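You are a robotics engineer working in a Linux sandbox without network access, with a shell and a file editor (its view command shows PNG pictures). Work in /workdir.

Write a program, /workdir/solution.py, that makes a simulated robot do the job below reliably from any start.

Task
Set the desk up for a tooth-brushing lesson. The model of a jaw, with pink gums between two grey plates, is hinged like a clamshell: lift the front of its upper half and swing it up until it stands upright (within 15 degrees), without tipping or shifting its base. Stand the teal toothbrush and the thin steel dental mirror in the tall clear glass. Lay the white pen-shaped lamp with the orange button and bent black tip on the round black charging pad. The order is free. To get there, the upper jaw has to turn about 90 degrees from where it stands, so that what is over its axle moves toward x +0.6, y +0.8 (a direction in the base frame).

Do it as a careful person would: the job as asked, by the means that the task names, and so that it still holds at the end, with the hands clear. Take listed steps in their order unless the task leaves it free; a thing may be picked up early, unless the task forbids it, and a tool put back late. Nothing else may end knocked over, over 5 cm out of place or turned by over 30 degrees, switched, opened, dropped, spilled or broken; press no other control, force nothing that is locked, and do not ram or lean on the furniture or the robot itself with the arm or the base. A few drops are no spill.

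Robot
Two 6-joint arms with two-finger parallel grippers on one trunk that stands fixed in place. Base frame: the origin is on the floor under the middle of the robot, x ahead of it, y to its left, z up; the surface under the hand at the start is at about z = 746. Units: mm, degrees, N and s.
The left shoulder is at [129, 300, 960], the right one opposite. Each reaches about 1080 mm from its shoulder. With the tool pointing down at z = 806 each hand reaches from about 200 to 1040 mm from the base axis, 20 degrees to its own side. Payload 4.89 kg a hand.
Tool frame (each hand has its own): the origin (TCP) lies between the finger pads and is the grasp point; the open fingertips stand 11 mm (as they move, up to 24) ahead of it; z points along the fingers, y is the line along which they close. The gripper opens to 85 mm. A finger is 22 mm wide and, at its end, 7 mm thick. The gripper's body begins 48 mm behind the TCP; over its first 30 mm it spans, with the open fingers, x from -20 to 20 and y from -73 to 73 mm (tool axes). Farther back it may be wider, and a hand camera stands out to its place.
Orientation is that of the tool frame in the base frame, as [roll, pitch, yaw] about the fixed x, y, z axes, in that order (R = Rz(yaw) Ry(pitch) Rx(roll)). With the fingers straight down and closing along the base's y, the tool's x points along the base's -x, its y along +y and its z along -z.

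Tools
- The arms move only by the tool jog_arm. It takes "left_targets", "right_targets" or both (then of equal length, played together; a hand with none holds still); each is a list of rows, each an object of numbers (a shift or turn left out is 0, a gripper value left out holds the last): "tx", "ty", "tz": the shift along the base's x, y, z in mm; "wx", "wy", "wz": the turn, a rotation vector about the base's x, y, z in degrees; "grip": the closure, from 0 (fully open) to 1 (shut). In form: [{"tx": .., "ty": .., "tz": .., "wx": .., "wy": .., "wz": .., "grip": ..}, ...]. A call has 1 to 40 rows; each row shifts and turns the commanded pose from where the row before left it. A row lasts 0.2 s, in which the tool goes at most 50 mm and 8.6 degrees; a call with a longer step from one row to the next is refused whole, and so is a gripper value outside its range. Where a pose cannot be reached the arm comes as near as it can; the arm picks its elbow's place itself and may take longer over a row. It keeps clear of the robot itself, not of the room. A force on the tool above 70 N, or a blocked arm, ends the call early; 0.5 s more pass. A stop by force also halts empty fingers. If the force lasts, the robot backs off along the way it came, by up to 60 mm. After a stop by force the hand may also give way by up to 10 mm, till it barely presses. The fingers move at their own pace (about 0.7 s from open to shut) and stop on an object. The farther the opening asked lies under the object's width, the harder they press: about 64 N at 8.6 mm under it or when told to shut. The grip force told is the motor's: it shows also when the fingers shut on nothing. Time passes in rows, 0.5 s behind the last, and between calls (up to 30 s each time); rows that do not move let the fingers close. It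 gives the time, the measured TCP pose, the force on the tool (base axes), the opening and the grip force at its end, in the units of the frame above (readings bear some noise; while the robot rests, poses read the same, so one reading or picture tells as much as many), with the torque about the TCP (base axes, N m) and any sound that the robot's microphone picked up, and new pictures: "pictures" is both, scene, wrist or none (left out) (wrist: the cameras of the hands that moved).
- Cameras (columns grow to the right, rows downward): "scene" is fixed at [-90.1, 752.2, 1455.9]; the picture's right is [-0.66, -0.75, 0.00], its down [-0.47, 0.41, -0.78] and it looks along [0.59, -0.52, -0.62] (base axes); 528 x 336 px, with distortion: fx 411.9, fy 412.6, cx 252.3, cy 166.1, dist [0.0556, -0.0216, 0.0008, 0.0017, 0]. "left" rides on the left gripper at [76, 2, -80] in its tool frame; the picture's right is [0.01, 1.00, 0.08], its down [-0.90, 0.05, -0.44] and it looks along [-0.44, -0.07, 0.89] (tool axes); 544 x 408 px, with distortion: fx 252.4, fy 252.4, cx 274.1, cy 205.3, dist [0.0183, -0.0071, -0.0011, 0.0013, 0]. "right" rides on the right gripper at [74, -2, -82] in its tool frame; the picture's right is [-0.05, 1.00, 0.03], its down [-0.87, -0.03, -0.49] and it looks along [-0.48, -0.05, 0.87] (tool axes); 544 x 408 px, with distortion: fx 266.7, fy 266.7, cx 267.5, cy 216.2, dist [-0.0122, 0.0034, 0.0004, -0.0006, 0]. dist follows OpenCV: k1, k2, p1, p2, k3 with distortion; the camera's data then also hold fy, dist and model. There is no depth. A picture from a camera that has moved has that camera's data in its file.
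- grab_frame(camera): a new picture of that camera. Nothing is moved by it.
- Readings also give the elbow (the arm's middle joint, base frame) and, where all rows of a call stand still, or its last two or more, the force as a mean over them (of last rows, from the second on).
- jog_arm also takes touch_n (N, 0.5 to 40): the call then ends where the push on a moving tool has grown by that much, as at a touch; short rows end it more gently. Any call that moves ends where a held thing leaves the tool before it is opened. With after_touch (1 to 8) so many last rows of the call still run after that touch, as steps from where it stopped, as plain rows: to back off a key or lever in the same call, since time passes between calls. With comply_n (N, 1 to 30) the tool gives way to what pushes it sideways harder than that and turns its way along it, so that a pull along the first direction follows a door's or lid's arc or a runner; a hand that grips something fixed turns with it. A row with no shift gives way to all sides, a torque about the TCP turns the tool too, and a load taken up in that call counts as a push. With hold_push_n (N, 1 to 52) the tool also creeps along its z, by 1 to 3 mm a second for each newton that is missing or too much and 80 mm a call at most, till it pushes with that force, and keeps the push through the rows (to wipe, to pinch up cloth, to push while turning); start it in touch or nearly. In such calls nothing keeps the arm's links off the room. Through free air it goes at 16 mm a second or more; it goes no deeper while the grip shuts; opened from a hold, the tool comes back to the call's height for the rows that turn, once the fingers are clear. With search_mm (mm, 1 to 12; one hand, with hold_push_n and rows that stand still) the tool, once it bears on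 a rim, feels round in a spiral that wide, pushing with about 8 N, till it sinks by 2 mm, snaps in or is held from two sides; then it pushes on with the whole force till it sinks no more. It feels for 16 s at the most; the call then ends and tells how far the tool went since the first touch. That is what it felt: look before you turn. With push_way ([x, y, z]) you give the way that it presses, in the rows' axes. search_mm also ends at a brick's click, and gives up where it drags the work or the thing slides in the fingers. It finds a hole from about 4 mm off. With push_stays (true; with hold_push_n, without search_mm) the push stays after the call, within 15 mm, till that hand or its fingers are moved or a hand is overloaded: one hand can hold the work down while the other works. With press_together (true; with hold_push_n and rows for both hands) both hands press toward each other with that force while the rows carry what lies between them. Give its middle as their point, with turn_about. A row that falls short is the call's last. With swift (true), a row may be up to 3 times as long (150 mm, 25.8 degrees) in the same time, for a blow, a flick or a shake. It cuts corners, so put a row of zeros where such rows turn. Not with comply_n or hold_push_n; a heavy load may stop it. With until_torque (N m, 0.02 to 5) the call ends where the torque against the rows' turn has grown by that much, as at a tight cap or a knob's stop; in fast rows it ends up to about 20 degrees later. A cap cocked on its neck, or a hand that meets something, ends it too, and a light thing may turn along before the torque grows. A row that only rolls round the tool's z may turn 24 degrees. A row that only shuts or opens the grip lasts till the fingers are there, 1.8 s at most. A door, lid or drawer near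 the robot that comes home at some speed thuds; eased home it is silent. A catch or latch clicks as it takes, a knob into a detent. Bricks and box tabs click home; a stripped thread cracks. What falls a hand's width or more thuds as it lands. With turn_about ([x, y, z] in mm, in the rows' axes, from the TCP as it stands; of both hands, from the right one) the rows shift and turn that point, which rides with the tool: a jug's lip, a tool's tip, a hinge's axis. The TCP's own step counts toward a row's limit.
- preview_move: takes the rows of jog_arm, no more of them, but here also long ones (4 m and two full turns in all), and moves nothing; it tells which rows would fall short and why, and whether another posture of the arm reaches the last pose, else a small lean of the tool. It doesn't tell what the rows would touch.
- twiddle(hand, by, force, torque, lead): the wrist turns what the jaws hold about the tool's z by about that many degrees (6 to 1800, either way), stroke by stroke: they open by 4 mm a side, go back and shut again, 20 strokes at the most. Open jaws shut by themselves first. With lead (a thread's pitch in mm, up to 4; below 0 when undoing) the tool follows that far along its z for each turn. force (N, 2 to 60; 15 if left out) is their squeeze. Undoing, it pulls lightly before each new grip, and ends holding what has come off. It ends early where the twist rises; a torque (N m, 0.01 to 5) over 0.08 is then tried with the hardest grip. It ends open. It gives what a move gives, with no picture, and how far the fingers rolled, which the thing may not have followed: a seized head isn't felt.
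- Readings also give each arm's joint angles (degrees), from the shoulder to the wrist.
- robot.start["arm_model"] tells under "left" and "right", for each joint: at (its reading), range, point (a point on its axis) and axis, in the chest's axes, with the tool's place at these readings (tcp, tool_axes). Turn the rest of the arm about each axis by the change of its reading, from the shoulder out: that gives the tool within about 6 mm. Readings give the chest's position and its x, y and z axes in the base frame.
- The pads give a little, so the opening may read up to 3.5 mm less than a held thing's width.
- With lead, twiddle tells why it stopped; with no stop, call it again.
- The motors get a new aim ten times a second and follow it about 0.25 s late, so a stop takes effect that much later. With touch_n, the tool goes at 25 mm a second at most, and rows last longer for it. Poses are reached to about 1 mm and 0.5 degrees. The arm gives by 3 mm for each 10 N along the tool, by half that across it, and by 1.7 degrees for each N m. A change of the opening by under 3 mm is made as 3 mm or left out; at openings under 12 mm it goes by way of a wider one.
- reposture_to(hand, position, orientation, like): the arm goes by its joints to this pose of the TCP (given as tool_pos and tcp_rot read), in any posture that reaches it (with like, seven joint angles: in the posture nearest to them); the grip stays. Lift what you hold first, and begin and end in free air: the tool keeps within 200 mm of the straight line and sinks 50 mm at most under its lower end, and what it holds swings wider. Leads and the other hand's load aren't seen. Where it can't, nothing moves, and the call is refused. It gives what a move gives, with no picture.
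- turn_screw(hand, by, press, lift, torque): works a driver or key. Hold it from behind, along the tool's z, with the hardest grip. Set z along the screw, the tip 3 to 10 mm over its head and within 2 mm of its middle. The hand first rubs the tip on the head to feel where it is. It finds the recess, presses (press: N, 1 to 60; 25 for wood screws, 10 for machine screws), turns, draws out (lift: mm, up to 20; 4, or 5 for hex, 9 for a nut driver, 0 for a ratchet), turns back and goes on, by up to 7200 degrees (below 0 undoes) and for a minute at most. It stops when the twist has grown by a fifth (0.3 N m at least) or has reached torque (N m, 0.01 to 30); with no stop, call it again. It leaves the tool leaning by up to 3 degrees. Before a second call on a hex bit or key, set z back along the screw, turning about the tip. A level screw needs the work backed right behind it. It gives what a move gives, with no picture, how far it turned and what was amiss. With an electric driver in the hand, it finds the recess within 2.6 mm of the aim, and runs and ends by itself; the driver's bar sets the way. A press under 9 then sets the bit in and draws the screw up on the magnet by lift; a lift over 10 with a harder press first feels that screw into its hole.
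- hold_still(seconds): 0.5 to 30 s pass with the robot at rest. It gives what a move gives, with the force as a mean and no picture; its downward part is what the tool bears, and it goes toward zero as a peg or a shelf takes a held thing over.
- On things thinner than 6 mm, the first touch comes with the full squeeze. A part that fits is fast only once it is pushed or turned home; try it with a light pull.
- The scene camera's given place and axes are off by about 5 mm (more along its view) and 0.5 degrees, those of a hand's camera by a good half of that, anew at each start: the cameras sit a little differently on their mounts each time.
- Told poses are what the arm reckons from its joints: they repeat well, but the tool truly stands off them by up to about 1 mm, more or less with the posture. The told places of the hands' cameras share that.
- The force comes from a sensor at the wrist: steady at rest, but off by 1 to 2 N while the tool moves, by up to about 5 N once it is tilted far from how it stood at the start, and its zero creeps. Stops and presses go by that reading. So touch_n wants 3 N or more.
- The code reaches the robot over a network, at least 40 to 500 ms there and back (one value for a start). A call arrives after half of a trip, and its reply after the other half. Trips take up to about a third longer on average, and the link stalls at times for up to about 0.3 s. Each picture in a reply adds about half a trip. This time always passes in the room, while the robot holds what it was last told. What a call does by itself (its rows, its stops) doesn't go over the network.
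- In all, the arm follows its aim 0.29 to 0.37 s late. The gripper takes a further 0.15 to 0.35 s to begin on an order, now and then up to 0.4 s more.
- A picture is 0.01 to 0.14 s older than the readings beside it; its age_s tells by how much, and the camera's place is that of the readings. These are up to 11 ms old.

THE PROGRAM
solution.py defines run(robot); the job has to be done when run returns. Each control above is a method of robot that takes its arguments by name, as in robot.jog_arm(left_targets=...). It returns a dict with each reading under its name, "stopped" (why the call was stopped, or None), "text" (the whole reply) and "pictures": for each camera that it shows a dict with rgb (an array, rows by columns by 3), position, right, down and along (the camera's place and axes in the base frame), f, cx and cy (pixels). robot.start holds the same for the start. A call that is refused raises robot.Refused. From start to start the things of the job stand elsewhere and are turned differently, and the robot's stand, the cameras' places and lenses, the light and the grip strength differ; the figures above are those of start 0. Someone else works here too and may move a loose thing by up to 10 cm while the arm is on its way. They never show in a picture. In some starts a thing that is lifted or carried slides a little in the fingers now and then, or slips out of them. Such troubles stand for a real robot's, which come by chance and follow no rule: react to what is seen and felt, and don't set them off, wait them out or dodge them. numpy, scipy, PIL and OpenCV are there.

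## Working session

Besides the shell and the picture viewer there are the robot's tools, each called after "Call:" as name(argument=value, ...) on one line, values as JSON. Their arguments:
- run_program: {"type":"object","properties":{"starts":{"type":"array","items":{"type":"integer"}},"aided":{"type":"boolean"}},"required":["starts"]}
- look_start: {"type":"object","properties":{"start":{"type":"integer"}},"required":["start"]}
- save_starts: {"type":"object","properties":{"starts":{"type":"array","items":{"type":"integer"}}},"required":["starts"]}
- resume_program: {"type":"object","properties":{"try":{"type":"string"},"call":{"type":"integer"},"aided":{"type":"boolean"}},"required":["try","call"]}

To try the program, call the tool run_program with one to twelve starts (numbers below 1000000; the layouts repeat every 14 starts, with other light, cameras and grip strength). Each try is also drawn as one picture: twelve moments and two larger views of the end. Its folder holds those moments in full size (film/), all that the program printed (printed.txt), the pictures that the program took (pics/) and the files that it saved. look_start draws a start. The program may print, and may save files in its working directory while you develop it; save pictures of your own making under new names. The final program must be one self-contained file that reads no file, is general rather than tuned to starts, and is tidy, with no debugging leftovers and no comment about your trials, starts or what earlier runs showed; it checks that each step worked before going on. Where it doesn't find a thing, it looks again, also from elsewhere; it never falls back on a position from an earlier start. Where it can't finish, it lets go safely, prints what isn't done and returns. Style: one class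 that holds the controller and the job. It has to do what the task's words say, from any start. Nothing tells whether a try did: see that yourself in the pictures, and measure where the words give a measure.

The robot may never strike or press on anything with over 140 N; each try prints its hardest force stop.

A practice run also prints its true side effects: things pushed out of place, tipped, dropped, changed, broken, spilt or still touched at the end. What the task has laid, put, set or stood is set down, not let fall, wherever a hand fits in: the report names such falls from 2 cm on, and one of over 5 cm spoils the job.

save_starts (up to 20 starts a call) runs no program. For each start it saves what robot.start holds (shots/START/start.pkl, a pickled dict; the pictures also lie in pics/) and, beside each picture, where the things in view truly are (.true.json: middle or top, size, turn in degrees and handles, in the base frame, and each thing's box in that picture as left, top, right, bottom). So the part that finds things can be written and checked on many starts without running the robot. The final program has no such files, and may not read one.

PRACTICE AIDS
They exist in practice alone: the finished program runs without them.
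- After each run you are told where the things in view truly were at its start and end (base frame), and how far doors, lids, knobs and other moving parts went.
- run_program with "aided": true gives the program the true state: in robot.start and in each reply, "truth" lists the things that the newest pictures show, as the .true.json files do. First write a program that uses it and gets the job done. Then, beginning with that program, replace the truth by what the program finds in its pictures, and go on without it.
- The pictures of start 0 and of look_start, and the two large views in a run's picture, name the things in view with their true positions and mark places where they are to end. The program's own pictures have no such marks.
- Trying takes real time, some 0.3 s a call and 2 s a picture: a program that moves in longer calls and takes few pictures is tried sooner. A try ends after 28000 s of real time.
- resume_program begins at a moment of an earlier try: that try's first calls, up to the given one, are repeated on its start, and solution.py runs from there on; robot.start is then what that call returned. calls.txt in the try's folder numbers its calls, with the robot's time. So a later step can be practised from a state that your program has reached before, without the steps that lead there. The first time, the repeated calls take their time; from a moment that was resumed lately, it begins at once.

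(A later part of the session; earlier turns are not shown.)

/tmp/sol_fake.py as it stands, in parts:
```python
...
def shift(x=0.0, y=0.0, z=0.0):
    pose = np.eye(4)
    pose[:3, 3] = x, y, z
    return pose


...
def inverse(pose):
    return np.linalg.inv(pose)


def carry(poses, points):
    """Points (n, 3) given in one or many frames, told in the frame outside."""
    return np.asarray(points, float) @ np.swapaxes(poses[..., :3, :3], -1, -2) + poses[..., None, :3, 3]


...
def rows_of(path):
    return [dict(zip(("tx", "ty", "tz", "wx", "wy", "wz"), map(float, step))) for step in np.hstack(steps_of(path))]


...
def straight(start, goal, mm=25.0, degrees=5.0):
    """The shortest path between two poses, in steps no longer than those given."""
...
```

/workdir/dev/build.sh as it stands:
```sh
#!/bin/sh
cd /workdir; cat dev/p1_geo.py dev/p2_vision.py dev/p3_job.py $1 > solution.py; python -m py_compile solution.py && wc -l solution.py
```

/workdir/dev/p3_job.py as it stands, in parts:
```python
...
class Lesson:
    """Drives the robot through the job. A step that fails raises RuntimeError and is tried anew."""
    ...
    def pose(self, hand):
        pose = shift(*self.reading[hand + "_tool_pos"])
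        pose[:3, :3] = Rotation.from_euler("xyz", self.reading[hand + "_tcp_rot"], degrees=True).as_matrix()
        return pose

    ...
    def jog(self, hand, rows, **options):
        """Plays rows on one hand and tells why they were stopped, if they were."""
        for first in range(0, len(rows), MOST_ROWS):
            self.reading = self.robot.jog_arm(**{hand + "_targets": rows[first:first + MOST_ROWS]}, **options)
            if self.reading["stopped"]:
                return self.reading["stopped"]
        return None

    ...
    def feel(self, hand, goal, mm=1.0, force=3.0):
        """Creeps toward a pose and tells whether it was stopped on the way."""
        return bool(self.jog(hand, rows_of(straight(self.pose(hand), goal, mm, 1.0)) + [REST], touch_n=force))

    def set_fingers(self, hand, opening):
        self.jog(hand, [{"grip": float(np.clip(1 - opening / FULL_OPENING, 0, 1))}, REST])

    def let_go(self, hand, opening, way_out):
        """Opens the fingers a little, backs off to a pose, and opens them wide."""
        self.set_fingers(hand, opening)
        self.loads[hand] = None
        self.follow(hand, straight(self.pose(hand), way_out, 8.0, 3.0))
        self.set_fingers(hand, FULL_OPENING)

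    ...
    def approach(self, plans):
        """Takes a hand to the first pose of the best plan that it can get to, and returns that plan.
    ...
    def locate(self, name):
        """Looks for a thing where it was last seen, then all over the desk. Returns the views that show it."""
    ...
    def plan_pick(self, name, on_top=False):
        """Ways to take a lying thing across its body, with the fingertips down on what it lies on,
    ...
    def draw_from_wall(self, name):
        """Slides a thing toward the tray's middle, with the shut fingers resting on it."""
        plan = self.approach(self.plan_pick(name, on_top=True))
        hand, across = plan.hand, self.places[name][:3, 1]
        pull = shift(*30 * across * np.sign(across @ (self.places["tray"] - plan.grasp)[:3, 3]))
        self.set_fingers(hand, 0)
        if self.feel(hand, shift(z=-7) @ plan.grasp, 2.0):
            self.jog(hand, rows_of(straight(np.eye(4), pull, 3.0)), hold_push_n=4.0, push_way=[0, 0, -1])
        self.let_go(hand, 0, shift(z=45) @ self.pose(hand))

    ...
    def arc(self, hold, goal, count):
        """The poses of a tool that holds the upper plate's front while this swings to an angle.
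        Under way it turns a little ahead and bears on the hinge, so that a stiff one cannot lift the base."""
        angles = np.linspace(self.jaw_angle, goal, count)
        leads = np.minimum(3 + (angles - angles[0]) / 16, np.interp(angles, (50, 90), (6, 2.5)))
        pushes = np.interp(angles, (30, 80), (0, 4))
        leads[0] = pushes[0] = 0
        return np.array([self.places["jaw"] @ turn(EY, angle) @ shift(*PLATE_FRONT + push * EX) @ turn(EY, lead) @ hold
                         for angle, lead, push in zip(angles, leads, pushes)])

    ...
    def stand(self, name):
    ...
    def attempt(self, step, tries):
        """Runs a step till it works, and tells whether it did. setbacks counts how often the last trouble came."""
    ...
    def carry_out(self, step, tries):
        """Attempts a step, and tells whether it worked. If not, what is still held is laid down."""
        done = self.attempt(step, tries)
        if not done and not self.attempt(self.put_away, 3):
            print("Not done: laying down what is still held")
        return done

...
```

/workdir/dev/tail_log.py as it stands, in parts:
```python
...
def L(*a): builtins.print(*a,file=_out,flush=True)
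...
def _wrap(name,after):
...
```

```bash
cd /workdir && sed -i 's/np.interp(angles, (30, 80), (0, 4))/np.interp(angles, (35, 85), (0, 4))/' dev/p3_job.py && cp dev/tail_log.py dev/tail_wall.py && cat >> dev/tail_wall.py <<'E'


def work(self):
    self.attempt(self.survey,3); name='mirror'
    self.locate(name)
    plan=self.approach(self.plan_pick(name,on_top=True)); hand=plan.hand; tray=self.places['tray']
    q=carry(inverse(tray),[plan.grasp[:3,3]])[0]; pull=shift(*tray[:3,0]*(np.sign(q[0])*50-q[0])); L('q',q,pull[:3,3])
    self.set_fingers(hand,0)
    if self.feel(hand,shift(z=-7)@plan.grasp,2.0):
        L('dz',self.pose(hand)[2,3]-plan.grasp[2,3])
        self.jog(hand,rows_of(straight(np.eye(4),pull,3.0)),hold_push_n=4.0,push_way=[0,0,-1]); L(self.reading['text'][:900])
    self.let_go(hand,0,shift(z=45)@self.pose(hand))
    self.carry_out(lambda:self.stand('mirror'),6)
Lesson.work=work
_wrap('draw_from_wall',lambda s,r,n:(n,))
E
dev/build.sh dev/tail_wall.py
```

```text
1616 solution.py
```

Call:
run_program(starts=[5,18,9,2], aided=true)

```text
start 5: the program ran to its end; ended at 247 s after 117 calls; force stops 0; side effects: none; picture: runs/029_start5/film.png
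truly, at the start (base frame, mm): upper jaw middle [485.0, 127.0, 793.0], turned to -0.0 degrees (shut 0.0, open 95.0); toothbrush middle [497.0, 320.0, 753.0], turned 0.0 degrees; tall glass middle [663.0, 136.0, 815.0], turned 176.0 degrees; mouth mirror middle [545.0, 456.0, 753.0], turned 98.0 degrees; curing light middle [482.0, 25.0, 756.0], turned 16.0 degrees; charging pad top [498.0, -212.0, 757.0], turned -96.0 degrees; instrument tray middle [515.0, 477.0, 752.0], turned 175.0 degrees; microwave start button middle [636.0, 728.0, 955.0], slid to -0.0 (shut 0.0, open 2.0); curing light button middle [480.0, 28.0, 769.0], slid to -0.0 (shut 0.0, open 2.0); sterilising start button middle [807.0, 354.0, 853.0], slid to -0.0 (shut 0.0, open 2.0); cement capsule middle [632.0, 317.0, 752.0], turned -178.0 degrees; cement capsule middle [575.0, 261.0, 752.0], turned -117.0 degrees; cement capsule middle [644.0, 285.0, 752.0], turned -179.0 degrees; mixing time dial middle [748.0, 250.0, 815.0], turned to -50.0 degrees (shut -50.0, open 50.0); charging pad middle [498.0, -212.0, 751.0], turned -96.0 degrees; cement capsule middle [587.0, 197.0, 752.0], turned 134.0 degrees
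truly, at the end (base frame, mm): upper jaw middle [485.0, 127.0, 793.0], turned to -0.0 degrees (shut 0.0, open 95.0); toothbrush middle [497.0, 320.0, 753.0], turned 0.0 degrees; tall glass middle [663.0, 136.0, 815.0], turned 176.0 degrees; mouth mirror middle [654.0, 135.0, 829.0], turned 175.0 degrees; curing light middle [482.0, 25.0, 756.0], turned 16.0 degrees; charging pad top [498.0, -212.0, 757.0], turned -96.0 degrees; cement capsule middle [587.0, 197.0, 752.0], turned 134.0 degrees; mixer start button middle [742.0, 155.0, 810.0], slid to -0.0 (shut 0.0, open 2.0); mixing time dial middle [748.0, 250.0, 815.0], turned to -50.0 degrees (shut -50.0, open 50.0); cement capsule middle [575.0, 261.0, 752.0], turned -117.0 degrees; jaw model middle [492.0, 133.0, 770.0], turned -53.0 degrees; cement capsule middle [644.0, 285.0, 752.0], turned -179.0 degrees; cement capsule middle [632.0, 317.0, 752.0], turned -178.0 degrees; capsule mixer hood middle [832.0, 196.0, 859.0], turned to -0.0 degrees (shut 0.0, open 85.0); curing light button middle [480.0, 28.0, 769.0], slid to -0.0 (shut 0.0, open 2.0); capsule mixer middle [816.0, 198.0, 798.0], turned -96.0 degrees
truly, parts that move: upper jaw turns from 0 (shut) to 95 (open) degrees: -0 at the start, -0 to -0 on the way, -0 at the end; microwave start button slides from 0 (shut) to 2 (open) mm: -0 at the start, -0 to -0 on the way, -0 at the end; curing light button slides from 0 (shut) to 2 (open) mm: -0 at the start, -0 to -0 on the way, -0 at the end; sterilising start button slides from 0 (shut) to 2 (open) mm: -0 at the start, -0 to -0 on the way, -0 at the end; mixing time dial turns from -50 (shut) to 50 (open) degrees: -50 at the start, -50 to -50 on the way, -50 at the end; sterilising box drawer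 slides from 0 (shut) to 125 (open) mm: 0 at the start, 0 to 0 on the way, 0 at the end; mixer start button slides from 0 (shut) to 2 (open) mm: -0 at the start, -0 to -0 on the way, -0 at the end; capsule mixer hood turns from 0 (shut) to 85 (open) degrees: -0 at the start, -0 to -0 on the way, -0 at the end

start 18: the program ran to its end; ended at 335 s after 134 calls; force stops 0; side effects: none; picture: runs/029_start18/film.png
truly, at the start (base frame, mm): upper jaw middle [842.0, -436.0, 802.0], turned to -0.0 degrees (shut 0.0, open 95.0); toothbrush middle [933.0, -336.0, 762.0], turned -3.0 degrees; tall glass middle [899.0, -681.0, 824.0], turned -41.0 degrees; mouth mirror middle [1096.0, -252.0, 762.0], turned 38.0 degrees; curing light middle [714.0, -581.0, 765.0], turned -29.0 degrees; charging pad top [602.0, -699.0, 766.0], turned -140.0 degrees; bath lid middle [397.0, -875.0, 950.0], turned -140.0 degrees
truly, at the end (base frame, mm): upper jaw middle [842.0, -436.0, 802.0], turned to -0.0 degrees (shut 0.0, open 95.0); toothbrush middle [933.0, -336.0, 762.0], turned -3.0 degrees; tall glass middle [899.0, -681.0, 824.0], turned -41.0 degrees; mouth mirror middle [896.0, -672.0, 838.0], turned -55.0 degrees; curing light middle [714.0, -581.0, 765.0], turned -29.0 degrees; charging pad top [602.0, -699.0, 766.0], turned -140.0 degrees; curing light button middle [715.0, -576.0, 778.0], slid to -0.0 (shut 0.0, open 2.0); wax heat dial middle [941.0, -719.0, 781.0], turned to 0.0 degrees (shut 0.0, open 120.0); mixer start button middle [1033.0, -604.0, 819.0], slid to -0.0 (shut 0.0, open 2.0); jaw model middle [842.0, -445.0, 779.0], turned -176.0 degrees; wax melting pot middle [981.0, -775.0, 792.0], turned -140.0 degrees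; cement capsule middle [946.0, -428.0, 761.0], turned 147.0 degrees; charging pad middle [602.0, -699.0, 760.0], turned -140.0 degrees; cement capsule middle [1026.0, -503.0, 761.0], turned -169.0 degrees; capsule mixer hood middle [1126.0, -637.0, 868.0], turned to -0.0 degrees (shut 0.0, open 85.0); cement capsule middle [1007.0, -454.0, 761.0], turned 155.0 degrees
truly, parts that move: upper jaw turns from 0 (shut) to 95 (open) degrees: -0 at the start, -0 to -0 on the way, -0 at the end; curing light button slides from 0 (shut) to 2 (open) mm: -0 at the start, -0 to -0 on the way, -0 at the end; wax heat dial turns from 0 (shut) to 120 (open) degrees: 0 at the start, 0 to 0 on the way, 0 at the end; mixer start button slides from 0 (shut) to 2 (open) mm: -0 at the start, -0 to -0 on the way, -0 at the end; mixing time dial turns from -50 (shut) to 50 (open) degrees: -50 at the start, -50 to -50 on the way, -50 at the end; capsule mixer hood turns from 0 (shut) to 85 (open) degrees: -0 at the start, -0 to -0 on the way, -0 at the end; sterilising start button slides from 0 (shut) to 2 (open) mm: -0 at the start, -0 to -0 on the way, -0 at the end; sterilising box drawer slides from 0 (shut) to 125 (open) mm: 0 at the start, 0 to 0 on the way, 0 at the end

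start 9: the program ran to its end; ended at 215 s after 104 calls; force stops 0; side effects: none; picture: runs/029_start9/film.png
truly, at the start (base frame, mm): upper jaw middle [463.0, 179.0, 794.0], turned to -0.0 degrees (shut 0.0, open 95.0); toothbrush middle [455.0, 357.0, 754.0], turned 119.0 degrees; tall glass middle [603.0, 32.0, 816.0], turned 166.0 degrees; mouth mirror middle [442.0, 557.0, 754.0], turned 61.0 degrees; curing light middle [413.0, 70.0, 757.0], turned -10.0 degrees; charging pad top [500.0, -151.0, 758.0], turned -89.0 degrees; microwave time dial middle [522.0, 821.0, 1063.0], turned to 0.0 degrees (shut 0.0, open 330.0); microwave start button middle [532.0, 799.0, 955.0], slid to -0.0 (shut 0.0, open 2.0); curing light button middle [412.0, 74.0, 770.0], slid to -0.0 (shut 0.0, open 2.0); charging pad middle [500.0, -151.0, 752.0], turned -89.0 degrees; instrument tray middle [427.0, 557.0, 753.0], turned 164.0 degrees; bath lid middle [505.0, -421.0, 942.0], turned -89.0 degrees; cement capsule middle [574.0, 389.0, 753.0], turned -171.0 degrees; cement capsule middle [534.0, 335.0, 753.0], turned 153.0 degrees; microwave stop button middle [531.0, 843.0, 955.0], slid to -0.0 (shut 0.0, open 2.0); sterilising start button middle [744.0, 446.0, 854.0], slid to -0.0 (shut 0.0, open 2.0)
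truly, at the end (base frame, mm): upper jaw middle [463.0, 179.0, 794.0], turned to -0.0 degrees (shut 0.0, open 95.0); toothbrush middle [455.0, 357.0, 754.0], turned 119.0 degrees; tall glass middle [603.0, 32.0, 816.0], turned 166.0 degrees; mouth mirror middle [596.0, 46.0, 830.0], turned 112.0 degrees; curing light middle [413.0, 70.0, 757.0], turned -10.0 degrees; charging pad top [500.0, -151.0, 758.0], turned -89.0 degrees; curing light button middle [412.0, 74.0, 770.0], slid to -0.0 (shut 0.0, open 2.0); jaw model middle [470.0, 184.0, 771.0], turned -57.0 degrees; mixer start button middle [702.0, 241.0, 811.0], slid to -0.0 (shut 0.0, open 2.0); cement capsule middle [581.0, 273.0, 753.0], turned -122.0 degrees; wax heat dial middle [732.0, 97.0, 773.0], turned to 0.0 degrees (shut 0.0, open 120.0); bath lid middle [505.0, -421.0, 942.0], turned -89.0 degrees; cement capsule middle [534.0, 335.0, 753.0], turned 153.0 degrees; charging pad middle [500.0, -151.0, 752.0], turned -89.0 degrees; mixing time dial middle [696.0, 336.0, 816.0], turned to -50.0 degrees (shut -50.0, open 50.0); wax melting pot middle [801.0, 92.0, 784.0], turned -89.0 degrees
truly, parts that move: upper jaw turns from 0 (shut) to 95 (open) degrees: -0 at the start, -0 to -0 on the way, -0 at the end; microwave time dial turns from 0 (shut) to 330 (open) degrees: 0 at the start, 0 to 0 on the way, 0 at the end; microwave start button slides from 0 (shut) to 2 (open) mm: -0 at the start, -0 to -0 on the way, -0 at the end; curing light button slides from 0 (shut) to 2 (open) mm: -0 at the start, -0 to -0 on the way, -0 at the end; microwave stop button slides from 0 (shut) to 2 (open) mm: -0 at the start, -0 to -0 on the way, -0 at the end; sterilising start button slides from 0 (shut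) to 2 (open) mm: -0 at the start, -0 to -0 on the way, -0 at the end; mixing time dial turns from -50 (shut) to 50 (open) degrees: -50 at the start, -50 to -50 on the way, -50 at the end; sterilising box drawer slides from 0 (shut) to 125 (open) mm: 0 at the start, 0 to 0 on the way, 0 at the end

start 2: the program ran to its end; ended at 279 s after 124 calls; force stops 0; side effects: none; picture: runs/029_start2/film.png
truly, at the start (base frame, mm): upper jaw middle [458.0, 146.0, 801.0], turned to -0.0 degrees (shut 0.0, open 95.0); toothbrush middle [385.0, 199.0, 761.0], turned 91.0 degrees; tall glass middle [381.0, 35.0, 823.0], turned 36.0 degrees; mouth mirror middle [479.0, 505.0, 761.0], turned 77.0 degrees; curing light middle [556.0, 56.0, 764.0], turned -7.0 degrees; charging pad top [478.0, -196.0, 765.0], turned -94.0 degrees; sterilising start button middle [769.0, 380.0, 861.0], slid to -0.0 (shut 0.0, open 2.0); mixing time dial middle [713.0, 273.0, 823.0], turned to -50.0 degrees (shut -50.0, open 50.0); cement capsule middle [595.0, 337.0, 760.0], turned -176.0 degrees; cement capsule middle [541.0, 259.0, 760.0], turned -177.0 degrees; cement capsule middle [615.0, 289.0, 760.0], turned -126.0 degrees; instrument tray middle [468.0, 495.0, 760.0], turned 176.0 degrees; capsule mixer hood middle [799.0, 222.0, 867.0], turned to -0.0 degrees (shut 0.0, open 85.0); mixer start button middle [711.0, 178.0, 818.0], slid to -0.0 (shut 0.0, open 2.0); curing light button middle [556.0, 60.0, 777.0], slid to -0.0 (shut 0.0, open 2.0); cement capsule middle [607.0, 197.0, 760.0], turned 149.0 degrees
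truly, at the end (base frame, mm): upper jaw middle [458.0, 146.0, 801.0], turned to -0.0 degrees (shut 0.0, open 95.0); toothbrush middle [385.0, 199.0, 761.0], turned 91.0 degrees; tall glass middle [381.0, 35.0, 823.0], turned 36.0 degrees; mouth mirror middle [391.0, 44.0, 837.0], turned -68.0 degrees; curing light middle [556.0, 56.0, 764.0], turned -7.0 degrees; charging pad top [478.0, -196.0, 765.0], turned -94.0 degrees; jaw model middle [466.0, 145.0, 778.0], turned -94.0 degrees; bath lid middle [461.0, -466.0, 949.0], turned -94.0 degrees; curing light button middle [556.0, 60.0, 777.0], slid to -0.0 (shut 0.0, open 2.0); cement capsule middle [541.0, 259.0, 760.0], turned -177.0 degrees; ultrasonic bath middle [461.0, -466.0, 843.0], turned -94.0 degrees; cement capsule middle [607.0, 197.0, 760.0], turned 149.0 degrees; charging pad middle [478.0, -196.0, 759.0], turned -94.0 degrees; ultrasonic bath timer knob middle [363.0, -493.0, 785.0], turned to 0.0 degrees (shut 0.0, open 270.0); cement capsule middle [615.0, 289.0, 760.0], turned -126.0 degrees; mixer start button middle [711.0, 178.0, 818.0], slid to -0.0 (shut 0.0, open 2.0)
truly, parts that move: upper jaw turns from 0 (shut) to 95 (open) degrees: -0 at the start, -0 to -0 on the way, -0 at the end; sterilising start button slides from 0 (shut) to 2 (open) mm: -0 at the start, -0 to -0 on the way, -0 at the end; mixing time dial turns from -50 (shut) to 50 (open) degrees: -50 at the start, -50 to -50 on the way, -50 at the end; capsule mixer hood turns from 0 (shut) to 85 (open) degrees: -0 at the start, -0 to -0 on the way, -0 at the end; mixer start button slides from 0 (shut) to 2 (open) mm: -0 at the start, -0 to -0 on the way, -0 at the end; curing light button slides from 0 (shut) to 2 (open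) mm: -0 at the start, -0 to -0 on the way, -0 at the end; sterilising box drawer slides from 0 (shut) to 125 (open) mm: 0 at the start, 0 to 0 on the way, 0 at the end; ultrasonic bath timer knob turns from 0 (shut) to 270 (open) degrees: 0 at the start, 0 to 0 on the way, 0 at the end
```

```bash
cd /workdir && for s in 5 18 9 2; do echo == $s; sed -n '9,100p' runs/029_start$s/dev.txt | sed '/pick ended [lr]/q' | cut -c1-230 | grep -v -E '^(left|right|chest|time)' ; done
```

```text
== 5
[33] t=75.2 p10 inspect mirror True [('mirror', 1.45), ('tray', 1.91)] [-1.3 -0.4  0.9 -0.1]
q [-34.5  34.7  35.3] [15.4 -1.3 -0. ]
   [36] t=84.4 left ask=0 w=0.0 gf=58.4 pos=[548.4, 438.6, 825.4] F=[0.5, 0.3, 0.3]  
   [37] t=90.3 left ask=nan w=0.0 gf=57.9 pos=[548.2, 438.4, 780.5] F=[0.6, -0.1, 1.0] stopped in row 25 (left hand): the force on the tool changed by as much as was asked; the commanded pose now lies on the row's lin 
dz 0.04743615908353149
   [39] t=93.5 left ask=0 w=0.0 gf=58.4 pos=[564.0, 437.5, 780.4] F=[-0.5, 0.3, 2.9]  
   MOVED mouth mirror [545.0, 456.0, 753.0] 98.0 -> [561.0, 455.0, 753.0] 91.0 tilt 0 calls 33..44
   MOVED instrument tray [515.0, 477.0, 752.0] 175.0 -> [518.0, 476.0, 752.0] 176.0 tilt 0 calls 33..44
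[47] t=104.5 p12 inspect mirror True [('mirror', 1.32), ('tray', 1.93)] [-1.1 -0.9  0.3  0.5]
   [50] t=113.9 left ask=0 w=0.0 gf=58.4 pos=[562.5, 452.1, 826.0] F=[0.5, 0.0, 0.3]  
   [51] t=119.8 left ask=nan w=0.0 gf=62.5 pos=[561.9, 451.7, 780.5] F=[0.4, -0.2, 0.8] stopped in row 26 (left hand): the force on the tool changed by as much as was asked; the commanded pose now lies on the row's lin 
   [53] t=124.0 left ask=0 w=0.0 gf=58.8 pos=[532.5, 451.1, 780.3] F=[0.2, 0.2, 3.8]  
[55] t=128.5 p12 draw_from_wall mirror
   MOVED mouth mirror [561.0, 455.0, 753.0] 91.0 -> [534.0, 455.0, 753.0] 91.0 tilt 0 calls 47..58
[61] t=135.0 p14 inspect mirror True [('mirror', 1.42), ('tray', 1.84)] [-0.2 -0.5  0.6 -0.4]
[64] t=142.3 p15 confirm mirror [('loose mirror', 1.74)] [-1.4  0.3  3.9  0.2]
   [65] t=144.9 left ask=20 w=20.3 gf=0.0 pos=[534.9, 437.2, 818.9] F=[0.4, 0.3, 0.0]  
   [68] t=151.3 left ask=nan w=20.3 gf=0.1 pos=[533.9, 435.7, 773.8] F=[0.4, 0.3, 0.2] stopped in row 7 (left hand): the force on the tool changed by as much as was asked; the commanded pose now lies on the row's line 
   [69] t=153.1 left ask=0 w=6.8 gf=71.7 pos=[533.9, 435.7, 773.9] F=[0.5, 0.2, 0.0]  
[70] t=155.2 p15 pick ended left cpu 48
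== 18
[31] t=85.5 p10 inspect mirror True [('mirror', 1.48), ('tray', 1.96)] [-1.9 -0.1  1.1  1.1]
q [ 33.7 -43.4  40.5] [  7.7 -14.3   0. ]
   [34] t=99.2 right ask=0 w=0.0 gf=72.1 pos=[1074.3, -268.6, 842.7] F=[-0.3, 0.4, 1.0]  
   [35] t=105.6 right ask=nan w=0.0 gf=72.3 pos=[1074.1, -268.6, 791.0] F=[-0.4, -0.3, 2.3] stopped in row 28 (right hand): the force on the tool changed by as much as was asked; the commanded pose now lies on the row's li 
dz -5.456131171604284
   [37] t=108.9 right ask=0 w=0.0 gf=71.9 pos=[1082.3, -283.0, 790.9] F=[-0.7, 0.6, 3.4]  
   MOVED mouth mirror [1096.0, -252.0, 762.0] 38.0 -> [1105.0, -267.0, 762.0] 32.0 tilt 0 calls 31..42
[45] t=125.1 p12 inspect mirror True [('mirror', 1.52), ('tray', 1.94)] [-2.1  0.1  0.   0.3]
   [48] t=139.3 right ask=0 w=0.0 gf=68.9 pos=[1081.6, -282.2, 841.1] F=[-1.4, -0.1, 0.9]  
   [49] t=146.1 right ask=nan w=0.0 gf=68.2 pos=[1078.0, -282.0, 790.0] F=[-1.0, 0.0, 2.5] stopped in row 27 (right hand): the force on the tool changed by as much as was asked; the commanded pose now lies on the row's li 
   [51] t=150.2 right ask=0 w=0.0 gf=68.7 pos=[1062.0, -257.5, 789.9] F=[-1.1, -1.1, 3.5]  
[53] t=154.7 p12 draw_from_wall mirror
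   MOVED mouth mirror [1105.0, -267.0, 762.0] 32.0 -> [1088.0, -243.0, 762.0] 32.0 tilt 0 calls 45..56
[59] t=166.0 p14 inspect mirror True [('mirror', 1.44), ('tray', 1.94)] [-1.9 -0.1  1.4  0.3]
[62] t=177.7 p15 confirm mirror [('loose mirror', 1.75)] [-4.4 -0.7  6.2  0.3]
   [63] t=180.1 right ask=20 w=20.0 gf=0.1 pos=[1065.7, -256.6, 834.6] F=[-0.6, 0.3, 1.2]  
   [66] t=187.8 right ask=nan w=20.0 gf=0.1 pos=[1063.1, -260.3, 784.4] F=[-0.6, -0.4, 1.8] stopped in row 13 (right hand): the force on the tool changed by as much as was asked; the commanded pose now lies on the row's li 
   [67] t=189.9 right ask=0 w=6.8 gf=94.3 pos=[1063.0, -260.3, 784.5] F=[-0.5, -0.4, 1.3]  
[68] t=192.0 p15 pick ended right cpu 60
== 9
[33] t=69.8 p10 inspect mirror True [('mirror', 1.49), ('tray', 1.87)] [-2.3  0.5  0.2 -0.1]
q [-8.4 13.6 36.5] [ 40.1 -11.   -0. ]
   [36] t=78.5 left ask=0 w=0.0 gf=27.9 pos=[432.4, 539.6, 827.0] F=[0.6, 0.2, -0.1]  
   [37] t=84.1 left ask=nan w=0.0 gf=27.8 pos=[432.8, 539.5, 780.7] F=[0.4, 0.0, 1.3] stopped in row 25 (left hand): the force on the tool changed by as much as was asked; the commanded pose now lies on the row's lin 
dz -0.4999844767766035
   [39] t=88.9 left ask=0 w=0.0 gf=28.3 pos=[472.6, 528.6, 780.8] F=[-0.1, 0.6, 3.5]  
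   MOVED mouth mirror [442.0, 557.0, 754.0] 61.0 -> [480.0, 548.0, 754.0] 63.0 tilt 0 calls 33..44
   MOVED instrument tray [427.0, 557.0, 753.0] 164.0 -> [450.0, 552.0, 753.0] 165.0 tilt 0 calls 33..44
[47] t=99.1 p12 inspect mirror True [('mirror', 1.49), ('tray', 1.88)] [-2.5  0.4  0.3 -0.5]
[50] t=106.0 p13 confirm mirror [('loose mirror', 1.77)] [-0.8  0.2  4.2  0. ]
   [51] t=108.5 left ask=20 w=19.9 gf=0.1 pos=[469.9, 531.7, 819.5] F=[0.8, 0.4, 0.2]  
   [54] t=114.7 left ask=nan w=19.9 gf=0.0 pos=[472.4, 532.2, 774.1] F=[0.7, 0.7, 0.8] stopped in row 8 (left hand): the force on the tool changed by as much as was asked; the commanded pose now lies on the row's line 
   [55] t=116.5 left ask=0 w=6.7 gf=34.1 pos=[472.2, 532.1, 774.3] F=[0.7, 0.2, 0.0]  
[56] t=118.5 p13 pick ended left cpu 56
== 2
[33] t=82.8 p10 inspect mirror True [('mirror', 1.49), ('tray', 1.86)] [ 0.2  0.5 -0.3  0.3]
q [ 5.5 -7.6 36. ] [44.3 -3.3  0. ]
   [36] t=93.4 left ask=0 w=0.0 gf=63.2 pos=[475.5, 488.8, 833.7] F=[0.2, -0.2, 0.4]  
   [37] t=99.7 left ask=nan w=0.0 gf=62.8 pos=[475.7, 488.6, 787.7] F=[0.5, -0.9, 1.3] stopped in row 26 (left hand): the force on the tool changed by as much as was asked; the commanded pose now lies on the row's lin 
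dz -0.4434764042856614
   [39] t=105.2 left ask=0 w=0.0 gf=63.2 pos=[520.6, 485.5, 787.8] F=[-1.1, 0.0, 3.8]  
   MOVED mouth mirror [479.0, 505.0, 761.0] 77.0 -> [518.0, 503.0, 761.0] 87.0 tilt 0 calls 33..44
   MOVED instrument tray [468.0, 495.0, 760.0] 176.0 -> [472.0, 496.0, 760.0] 176.0 tilt 0 calls 33..44
[53] t=126.8 p14 inspect mirror True [('mirror', 1.47), ('tray', 1.82)] [ 0.2 -0.3 -0.   0.8]
   [56] t=137.3 left ask=0 w=0.0 gf=51.2 pos=[517.8, 500.9, 833.9] F=[0.6, -0.7, 0.5]  
   [57] t=143.4 left ask=nan w=0.0 gf=51.5 pos=[517.9, 500.5, 787.8] F=[0.4, -0.7, 1.9] stopped in row 25 (left hand): the force on the tool changed by as much as was asked; the commanded pose now lies on the row's lin 
   [59] t=148.0 left ask=0 w=0.0 gf=51.5 pos=[488.2, 501.8, 787.6] F=[0.8, -0.1, 3.4]  
[61] t=152.9 p14 draw_from_wall mirror
   MOVED mouth mirror [518.0, 503.0, 761.0] 87.0 -> [491.0, 504.0, 761.0] 88.0 tilt 0 calls 53..64
[67] t=160.6 p16 inspect mirror True [('mirror', 1.43), ('tray', 1.82)] [0.6 0.5 0.4 0.5]
[70] t=168.5 p17 confirm mirror [('loose mirror', 1.62)] [-0.5 -0.9  3.  -0.3]
   [71] t=171.4 left ask=20 w=20.4 gf=0.0 pos=[490.0, 488.4, 826.0] F=[-0.4, -0.4, -0.1]  
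   [74] t=178.4 left ask=nan w=20.4 gf=0.0 pos=[491.1, 487.2, 781.0] F=[0.4, -0.6, 0.4] stopped in row 7 (left hand): the force on the tool changed by as much as was asked; the commanded pose now lies on the row's line 
   [75] t=180.5 left ask=0 w=6.7 gf=77.6 pos=[491.1, 487.2, 781.0] F=[0.1, -0.3, 0.2]  
[76] t=182.7 p17 pick ended left cpu 50
```

```bash
cd /workdir && sed -i 's/hold_push_n=4.0, push_way/hold_push_n=3.0, push_way/' dev/p3_job.py && dev/build.sh && cp solution.py dev/solution_030.py && dev/build.sh dev/tail_drop.py
```

```text
1508 solution.py
1626 solution.py
```

Call:
run_program(starts=[74,46,1,7,10,13], aided=true)

```text
start 74: the program ran to its end; ended at 711 s after 368 calls; force stops 0; side effects: none; picture: runs/030_start74/film.png
truly, at the start (base frame, mm): upper jaw middle [842.0, -436.0, 802.0], turned to -0.0 degrees (shut 0.0, open 95.0); toothbrush middle [933.0, -336.0, 762.0], turned -3.0 degrees; tall glass middle [899.0, -681.0, 824.0], turned -41.0 degrees; mouth mirror middle [1096.0, -252.0, 762.0], turned 38.0 degrees; curing light middle [714.0, -581.0, 765.0], turned -29.0 degrees; charging pad top [602.0, -699.0, 766.0], turned -140.0 degrees; bath lid middle [397.0, -875.0, 950.0], turned -140.0 degrees
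truly, at the end (base frame, mm): upper jaw middle [845.0, -490.0, 850.0], turned to 87.9 degrees (shut 0.0, open 95.0); toothbrush middle [902.0, -692.0, 853.0], turned 90.0 degrees; tall glass middle [899.0, -681.0, 824.0], turned -41.0 degrees; mouth mirror middle [900.0, -663.0, 838.0], turned 72.0 degrees; curing light middle [587.0, -706.0, 777.0], turned -134.0 degrees; charging pad top [602.0, -699.0, 766.0], turned -140.0 degrees; bath lid middle [397.0, -875.0, 950.0], turned -140.0 degrees; curing light button middle [591.0, -708.0, 789.0], slid to -0.0 (shut 0.0, open 2.0); ultrasonic bath middle [397.0, -875.0, 844.0], turned -140.0 degrees; charging pad middle [602.0, -699.0, 760.0], turned -140.0 degrees; ultrasonic bath timer knob middle [309.0, -823.0, 786.0], turned to 0.0 degrees (shut 0.0, open 270.0)
truly, parts that move: upper jaw turns from 0 (shut) to 95 (open) degrees: -0 at the start, -0 to 87.9 on the way, 87.9 at the end; curing light button slides from 0 (shut) to 2 (open) mm: -0 at the start, -0 to -0 on the way, -0 at the end; wax heat dial turns from 0 (shut) to 120 (open) degrees: 0 at the start, 0 to 0 on the way, 0 at the end; mixer start button slides from 0 (shut) to 2 (open) mm: -0 at the start, -0 to -0 on the way, -0 at the end; mixing time dial turns from -50 (shut) to 50 (open) degrees: -50 at the start, -50 to -50 on the way, -50 at the end; capsule mixer hood turns from 0 (shut) to 85 (open) degrees: -0 at the start, -0 to -0 on the way, -0 at the end; sterilising start button slides from 0 (shut) to 2 (open) mm: -0 at the start, -0 to -0 on the way, -0 at the end; sterilising box drawer slides from 0 (shut) to 125 (open) mm: 0 at the start, 0 to 0 on the way, 0 at the end

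start 46: the program ran to its end; ended at 658 s after 321 calls; force stops 0; side effects: none; picture: runs/030_start46/film.png
truly, at the start (base frame, mm): upper jaw middle [842.0, -436.0, 802.0], turned to -0.0 degrees (shut 0.0, open 95.0); toothbrush middle [933.0, -336.0, 762.0], turned -3.0 degrees; tall glass middle [899.0, -681.0, 824.0], turned -41.0 degrees; mouth mirror middle [1096.0, -252.0, 762.0], turned 38.0 degrees; curing light middle [714.0, -581.0, 765.0], turned -29.0 degrees; charging pad top [602.0, -699.0, 766.0], turned -140.0 degrees
truly, at the end (base frame, mm): upper jaw middle [846.0, -488.0, 850.0], turned to 88.4 degrees (shut 0.0, open 95.0); toothbrush middle [899.0, -693.0, 853.0], turned -44.0 degrees; tall glass middle [899.0, -681.0, 824.0], turned -41.0 degrees; mouth mirror middle [900.0, -666.0, 838.0], turned -13.0 degrees; curing light middle [590.0, -709.0, 777.0], turned -120.0 degrees; charging pad top [602.0, -699.0, 766.0], turned -140.0 degrees; bath lid middle [397.0, -875.0, 950.0], turned -140.0 degrees; ultrasonic bath middle [397.0, -875.0, 844.0], turned -140.0 degrees; curing light button middle [594.0, -710.0, 789.0], slid to -0.0 (shut 0.0, open 2.0); ultrasonic bath timer knob middle [309.0, -823.0, 786.0], turned to 0.0 degrees (shut 0.0, open 270.0); charging pad middle [602.0, -699.0, 760.0], turned -140.0 degrees
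truly, parts that move: upper jaw turns from 0 (shut) to 95 (open) degrees: -0 at the start, -0 to 88.4 on the way, 88.4 at the end; curing light button slides from 0 (shut) to 2 (open) mm: -0 at the start, -0 to -0 on the way, -0 at the end; wax heat dial turns from 0 (shut) to 120 (open) degrees: 0 at the start, 0 to 0 on the way, 0 at the end; mixer start button slides from 0 (shut) to 2 (open) mm: -0 at the start, -0 to -0 on the way, -0 at the end; mixing time dial turns from -50 (shut) to 50 (open) degrees: -50 at the start, -50 to -50 on the way, -50 at the end; capsule mixer hood turns from 0 (shut) to 85 (open) degrees: -0 at the start, -0 to -0 on the way, -0 at the end; sterilising start button slides from 0 (shut) to 2 (open) mm: -0 at the start, -0 to -0 on the way, -0 at the end; sterilising box drawer slides from 0 (shut) to 125 (open) mm: 0 at the start, 0 to 0 on the way, 0 at the end

start 1: the program ran to its end; ended at 1257 s after 672 calls; force stops 0; side effects: nook glass tipped; nook glass was pushed out of place; charge pad cord was pushed out of place; mouth mirror is still touched; picture: runs/030_start1/film.png
truly, at the start (base frame, mm): upper jaw middle [487.0, 156.0, 792.0], turned to -0.0 degrees (shut 0.0, open 95.0); toothbrush middle [470.0, 285.0, 752.0], turned 159.0 degrees; tall glass middle [568.0, 25.0, 815.0], turned 164.0 degrees; mouth mirror middle [520.0, 515.0, 752.0], turned 84.0 degrees; curing light middle [483.0, 0.0, 755.0], turned -103.0 degrees; charging pad top [508.0, -194.0, 756.0], turned -94.0 degrees; microwave start button middle [616.0, 750.0, 954.0], slid to -0.0 (shut 0.0, open 2.0); microwave stop button middle [620.0, 794.0, 954.0], slid to -0.0 (shut 0.0, open 2.0); instrument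 tray middle [495.0, 507.0, 751.0], turned 170.0 degrees; sterilising start button middle [799.0, 382.0, 852.0], slid to -0.0 (shut 0.0, open 2.0); cement capsule middle [625.0, 339.0, 751.0], turned -176.0 degrees; cement capsule middle [572.0, 302.0, 751.0], turned 170.0 degrees; mixing time dial middle [743.0, 275.0, 814.0], turned to -50.0 degrees (shut -50.0, open 50.0); cement capsule middle [677.0, 317.0, 751.0], turned -146.0 degrees; sterilising box drawer middle [804.0, 476.0, 769.0], slid to 0.0 (shut 0.0, open 125.0); instrument sterilising box middle [856.0, 473.0, 797.0], turned -94.0 degrees
truly, at the end (base frame, mm): upper jaw middle [535.0, 152.0, 841.0], turned to 92.3 degrees (shut 0.0, open 95.0); toothbrush middle [470.0, 285.0, 752.0], turned 159.0 degrees; tall glass middle [653.0, -333.0, 774.0], turned -126.0 degrees; mouth mirror middle [430.0, -315.0, 1057.0], turned -101.0 degrees; curing light middle [459.0, -225.0, 767.0], turned 162.0 degrees; charging pad top [479.0, -235.0, 756.0], turned -122.0 degrees; bath lid middle [492.0, -469.0, 940.0], turned -93.0 degrees; curing light button middle [459.0, -229.0, 780.0], slid to -0.0 (shut 0.0, open 2.0); charging pad middle [479.0, -235.0, 750.0], turned -122.0 degrees; ultrasonic bath middle [492.0, -469.0, 834.0], turned -93.0 degrees; ultrasonic bath timer knob middle [394.0, -497.0, 776.0], turned to 0.0 degrees (shut 0.0, open 270.0); jaw model middle [490.0, 155.0, 769.0], turned -94.0 degrees; wax heat dial middle [759.0, 35.0, 771.0], turned to 0.0 degrees (shut 0.0, open 120.0); charging pad cord middle [788.0, -216.0, 778.0]; right study desk drawer middle [578.0, -292.0, 649.0], slid to 0.0 (shut 0.0, open 425.0); mixer start button middle [740.0, 180.0, 809.0], slid to -0.0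 (shut 0.0, open 2.0)
truly, parts that move: upper jaw turns from 0 (shut) to 95 (open) degrees: -0 at the start, -0 to 92.4 on the way, 92.3 at the end; microwave start button slides from 0 (shut) to 2 (open) mm: -0 at the start, -0 to -0 on the way, -0 at the end; microwave stop button slides from 0 (shut) to 2 (open) mm: -0 at the start, -0 to -0 on the way, -0 at the end; sterilising start button slides from 0 (shut) to 2 (open) mm: -0 at the start, -0 to -0 on the way, -0 at the end; mixing time dial turns from -50 (shut) to 50 (open) degrees: -50 at the start, -50 to -50 on the way, -50 at the end; sterilising box drawer slides from 0 (shut) to 125 (open) mm: 0 at the start, 0 to 0 on the way, 0 at the end; mixer start button slides from 0 (shut) to 2 (open) mm: -0 at the start, -0 to -0 on the way, -0 at the end; capsule mixer hood turns from 0 (shut) to 85 (open) degrees: -0 at the start, -0 to -0 on the way, -0 at the end
Not done: laying down what is still held
Not done: laying down what is still held
CRASH

start 7: the program ran to its end; ended at 964 s after 417 calls; force stops 0; side effects: none; picture: runs/030_start7/film.png
truly, at the start (base frame, mm): upper jaw middle [470.0, 183.0, 791.0], turned to -0.0 degrees (shut 0.0, open 95.0); toothbrush middle [383.0, 275.0, 750.0], turned -94.0 degrees; tall glass middle [660.0, 13.0, 813.0], turned -130.0 degrees; mouth mirror middle [485.0, 574.0, 750.0], turned 85.0 degrees; curing light middle [577.0, 86.0, 754.0], turned -87.0 degrees; charging pad top [493.0, -156.0, 754.0], turned -92.0 degrees; sterilising start button middle [768.0, 428.0, 851.0], slid to -0.0 (shut 0.0, open 2.0); mixing time dial middle [715.0, 320.0, 813.0], turned to -50.0 degrees (shut -50.0, open 50.0); cement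 capsule middle [583.0, 420.0, 750.0], turned 156.0 degrees; microwave time dial middle [568.0, 813.0, 1059.0], turned to 0.0 degrees (shut 0.0, open 330.0); capsule mixer hood middle [803.0, 271.0, 857.0], turned to -0.0 degrees (shut 0.0, open 85.0); microwave start button middle [576.0, 791.0, 952.0], slid to -0.0 (shut 0.0, open 2.0); cement capsule middle [562.0, 318.0, 750.0], turned -144.0 degrees; cement capsule middle [647.0, 330.0, 750.0], turned -147.0 degrees; charging pad middle [493.0, -156.0, 749.0], turned -92.0 degrees; curing light button middle [581.0, 87.0, 767.0], slid to -0.0 (shut 0.0, open 2.0)
truly, at the end (base frame, mm): upper jaw middle [518.0, 167.0, 839.0], turned to 92.0 degrees (shut 0.0, open 95.0); toothbrush middle [664.0, 19.0, 842.0], turned 33.0 degrees; tall glass middle [664.0, 10.0, 813.0], turned -128.0 degrees; mouth mirror middle [657.0, 9.0, 826.0], turned 134.0 degrees; curing light middle [490.0, -172.0, 765.0], turned -80.0 degrees; charging pad top [493.0, -156.0, 754.0], turned -93.0 degrees; bath lid middle [483.0, -426.0, 938.0], turned -92.0 degrees; cement capsule middle [562.0, 318.0, 750.0], turned -144.0 degrees; cement capsule middle [583.0, 420.0, 750.0], turned 156.0 degrees; ultrasonic bath middle [483.0, -426.0, 833.0], turned -92.0 degrees; cement capsule middle [581.0, 267.0, 750.0], turned -140.0 degrees; mixing time dial middle [715.0, 320.0, 813.0], turned to -50.0 degrees (shut -50.0, open 50.0); jaw model middle [475.0, 181.0, 768.0], turned -109.0 degrees; instrument tray middle [467.0, 564.0, 750.0], turned -178.0 degrees; sterilising start button middle [768.0, 428.0, 851.0], slid to -0.0 (shut 0.0, open 2.0)
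truly, parts that move: upper jaw turns from 0 (shut) to 95 (open) degrees: -0 at the start, -0 to 92 on the way, 92 at the end; sterilising start button slides from 0 (shut) to 2 (open) mm: -0 at the start, -0 to -0 on the way, -0 at the end; mixing time dial turns from -50 (shut) to 50 (open) degrees: -50 at the start, -50 to -50 on the way, -50 at the end; microwave time dial turns from 0 (shut) to 330 (open) degrees: 0 at the start, 0 to 0 on the way, 0 at the end; capsule mixer hood turns from 0 (shut) to 85 (open) degrees: -0 at the start, -0 to -0 on the way, -0 at the end; microwave start button slides from 0 (shut) to 2 (open) mm: -0 at the start, -0 to -0 on the way, -0 at the end; curing light button slides from 0 (shut) to 2 (open) mm: -0 at the start, -0 to -0 on the way, -0 at the end; microwave stop button slides from 0 (shut) to 2 (open) mm: -0 at the start, -0 to -0 on the way, -0 at the end

start 10: the program ran to its end; ended at 591 s after 271 calls; force stops 0; side effects: none; picture: runs/030_start10/film.png
truly, at the start (base frame, mm): upper jaw middle [479.0, 149.0, 790.0], turned to -0.0 degrees (shut 0.0, open 95.0); toothbrush middle [459.0, 280.0, 750.0], turned -52.0 degrees; tall glass middle [656.0, 90.0, 812.0], turned -85.0 degrees; mouth mirror middle [562.0, 492.0, 750.0], turned 58.0 degrees; curing light middle [453.0, -21.0, 753.0], turned -134.0 degrees; charging pad top [487.0, -194.0, 754.0], turned -97.0 degrees; curing light button middle [457.0, -23.0, 766.0], slid to -0.0 (shut 0.0, open 2.0); sterilising start button middle [804.0, 368.0, 850.0], slid to -0.0 (shut 0.0, open 2.0); charging pad middle [487.0, -194.0, 748.0], turned -97.0 degrees; mixing time dial middle [743.0, 264.0, 812.0], turned to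 -50.0 degrees (shut -50.0, open 50.0); jaw model middle [487.0, 145.0, 767.0], turned -122.0 degrees; cement capsule middle [616.0, 353.0, 749.0], turned -162.0 degrees; cement capsule middle [580.0, 277.0, 749.0], turned 164.0 degrees
truly, at the end (base frame, mm): upper jaw middle [520.0, 124.0, 838.0], turned to 85.7 degrees (shut 0.0, open 95.0); toothbrush middle [668.0, 90.0, 841.0], turned -120.0 degrees; tall glass middle [656.0, 90.0, 812.0], turned -85.0 degrees; mouth mirror middle [648.0, 91.0, 826.0], turned -48.0 degrees; curing light middle [474.0, -206.0, 765.0], turned -119.0 degrees; charging pad top [487.0, -194.0, 754.0], turned -97.0 degrees; bath lid middle [458.0, -463.0, 938.0], turned -97.0 degrees; ultrasonic bath middle [458.0, -463.0, 832.0], turned -97.0 degrees; curing light button middle [478.0, -207.0, 778.0], slid to -0.0 (shut 0.0, open 2.0); charging pad middle [487.0, -194.0, 748.0], turned -97.0 degrees; ultrasonic bath timer knob middle [358.0, -485.0, 774.0], turned to 0.0 degrees (shut 0.0, open 270.0)
truly, parts that move: upper jaw turns from 0 (shut) to 95 (open) degrees: -0 at the start, -0 to 85.7 on the way, 85.7 at the end; curing light button slides from 0 (shut) to 2 (open) mm: -0 at the start, -0 to -0 on the way, -0 at the end; sterilising start button slides from 0 (shut) to 2 (open) mm: -0 at the start, -0 to -0 on the way, -0 at the end; mixing time dial turns from -50 (shut) to 50 (open) degrees: -50 at the start, -50 to -50 on the way, -50 at the end; microwave start button slides from 0 (shut) to 2 (open) mm: -0 at the start, -0 to -0 on the way, -0 at the end; sterilising box drawer slides from 0 (shut) to 125 (open) mm: 0 at the start, 0 to 0 on the way, 0 at the end; mixer start button slides from 0 (shut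) to 2 (open) mm: -0 at the start, -0 to -0 on the way, -0 at the end; capsule mixer hood turns from 0 (shut) to 85 (open) degrees: -0 at the start, -0 to -0 on the way, -0 at the end

start 13: the program ran to its end; ended at 620 s after 290 calls; force stops 0; side effects: none; picture: runs/030_start13/film.png
truly, at the start (base frame, mm): upper jaw middle [480.0, 180.0, 805.0], turned to -0.0 degrees (shut 0.0, open 95.0); toothbrush middle [426.0, 339.0, 764.0], turned -166.0 degrees; tall glass middle [565.0, 34.0, 827.0], turned -111.0 degrees; mouth mirror middle [509.0, 529.0, 764.0], turned -110.0 degrees; curing light middle [424.0, -34.0, 768.0], turned -12.0 degrees; charging pad top [500.0, -171.0, 768.0], turned -94.0 degrees; sterilising start button middle [793.0, 404.0, 865.0], slid to -0.0 (shut 0.0, open 2.0); mixing time dial middle [737.0, 298.0, 827.0], turned to -50.0 degrees (shut -50.0, open 50.0); cement capsule middle [619.0, 362.0, 764.0], turned -176.0 degrees; curing light button middle [423.0, -30.0, 781.0], slid to -0.0 (shut 0.0, open 2.0); charging pad middle [500.0, -171.0, 763.0], turned -94.0 degrees; cement capsule middle [558.0, 283.0, 764.0], turned -162.0 degrees; cement capsule middle [622.0, 272.0, 764.0], turned -124.0 degrees; capsule mixer hood middle [823.0, 247.0, 871.0], turned to -0.0 degrees (shut 0.0, open 85.0); mixer start button middle [734.0, 203.0, 821.0], slid to -0.0 (shut 0.0, open 2.0); instrument tray middle [491.0, 536.0, 764.0], turned 167.0 degrees
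truly, at the end (base frame, mm): upper jaw middle [520.0, 155.0, 853.0], turned to 82.4 degrees (shut 0.0, open 95.0); toothbrush middle [573.0, 40.0, 856.0], turned 130.0 degrees; tall glass middle [566.0, 35.0, 827.0], turned -111.0 degrees; mouth mirror middle [564.0, 30.0, 839.0], turned -59.0 degrees; curing light middle [497.0, -189.0, 779.0], turned -85.0 degrees; charging pad top [500.0, -171.0, 768.0], turned -94.0 degrees; bath lid middle [482.0, -440.0, 952.0], turned -94.0 degrees; microwave time dial middle [604.0, 796.0, 1073.0], turned to 0.0 degrees (shut 0.0, open 330.0); ultrasonic bath middle [482.0, -440.0, 847.0], turned -94.0 degrees; microwave start button middle [611.0, 773.0, 966.0], slid to -0.0 (shut 0.0, open 2.0); curing light button middle [501.0, -187.0, 792.0], slid to -0.0 (shut 0.0, open 2.0); instrument tray middle [491.0, 536.0, 764.0], turned 167.0 degrees; ultrasonic bath timer knob middle [384.0, -467.0, 789.0], turned to 0.0 degrees (shut 0.0, open 270.0); microwave stop button middle [614.0, 817.0, 966.0], slid to -0.0 (shut 0.0, open 2.0); charging pad middle [500.0, -171.0, 763.0], turned -94.0 degrees; cement capsule middle [619.0, 362.0, 764.0], turned -176.0 degrees
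truly, parts that move: upper jaw turns from 0 (shut) to 95 (open) degrees: -0 at the start, -0 to 82.4 on the way, 82.4 at the end; sterilising start button slides from 0 (shut) to 2 (open) mm: -0 at the start, -0 to -0 on the way, -0 at the end; mixing time dial turns from -50 (shut) to 50 (open) degrees: -50 at the start, -50 to -50 on the way, -50 at the end; curing light button slides from 0 (shut) to 2 (open) mm: -0 at the start, -0 to -0 on the way, -0 at the end; capsule mixer hood turns from 0 (shut) to 85 (open) degrees: -0 at the start, -0 to -0 on the way, -0 at the end; mixer start button slides from 0 (shut) to 2 (open) mm: -0 at the start, -0 to -0 on the way, -0 at the end; microwave start button slides from 0 (shut) to 2 (open) mm: -0 at the start, -0 to -0 on the way, -0 at the end; microwave time dial turns from 0 (shut) to 330 (open) degrees: 0 at the start, 0 to 0 on the way, 0 at the end
```

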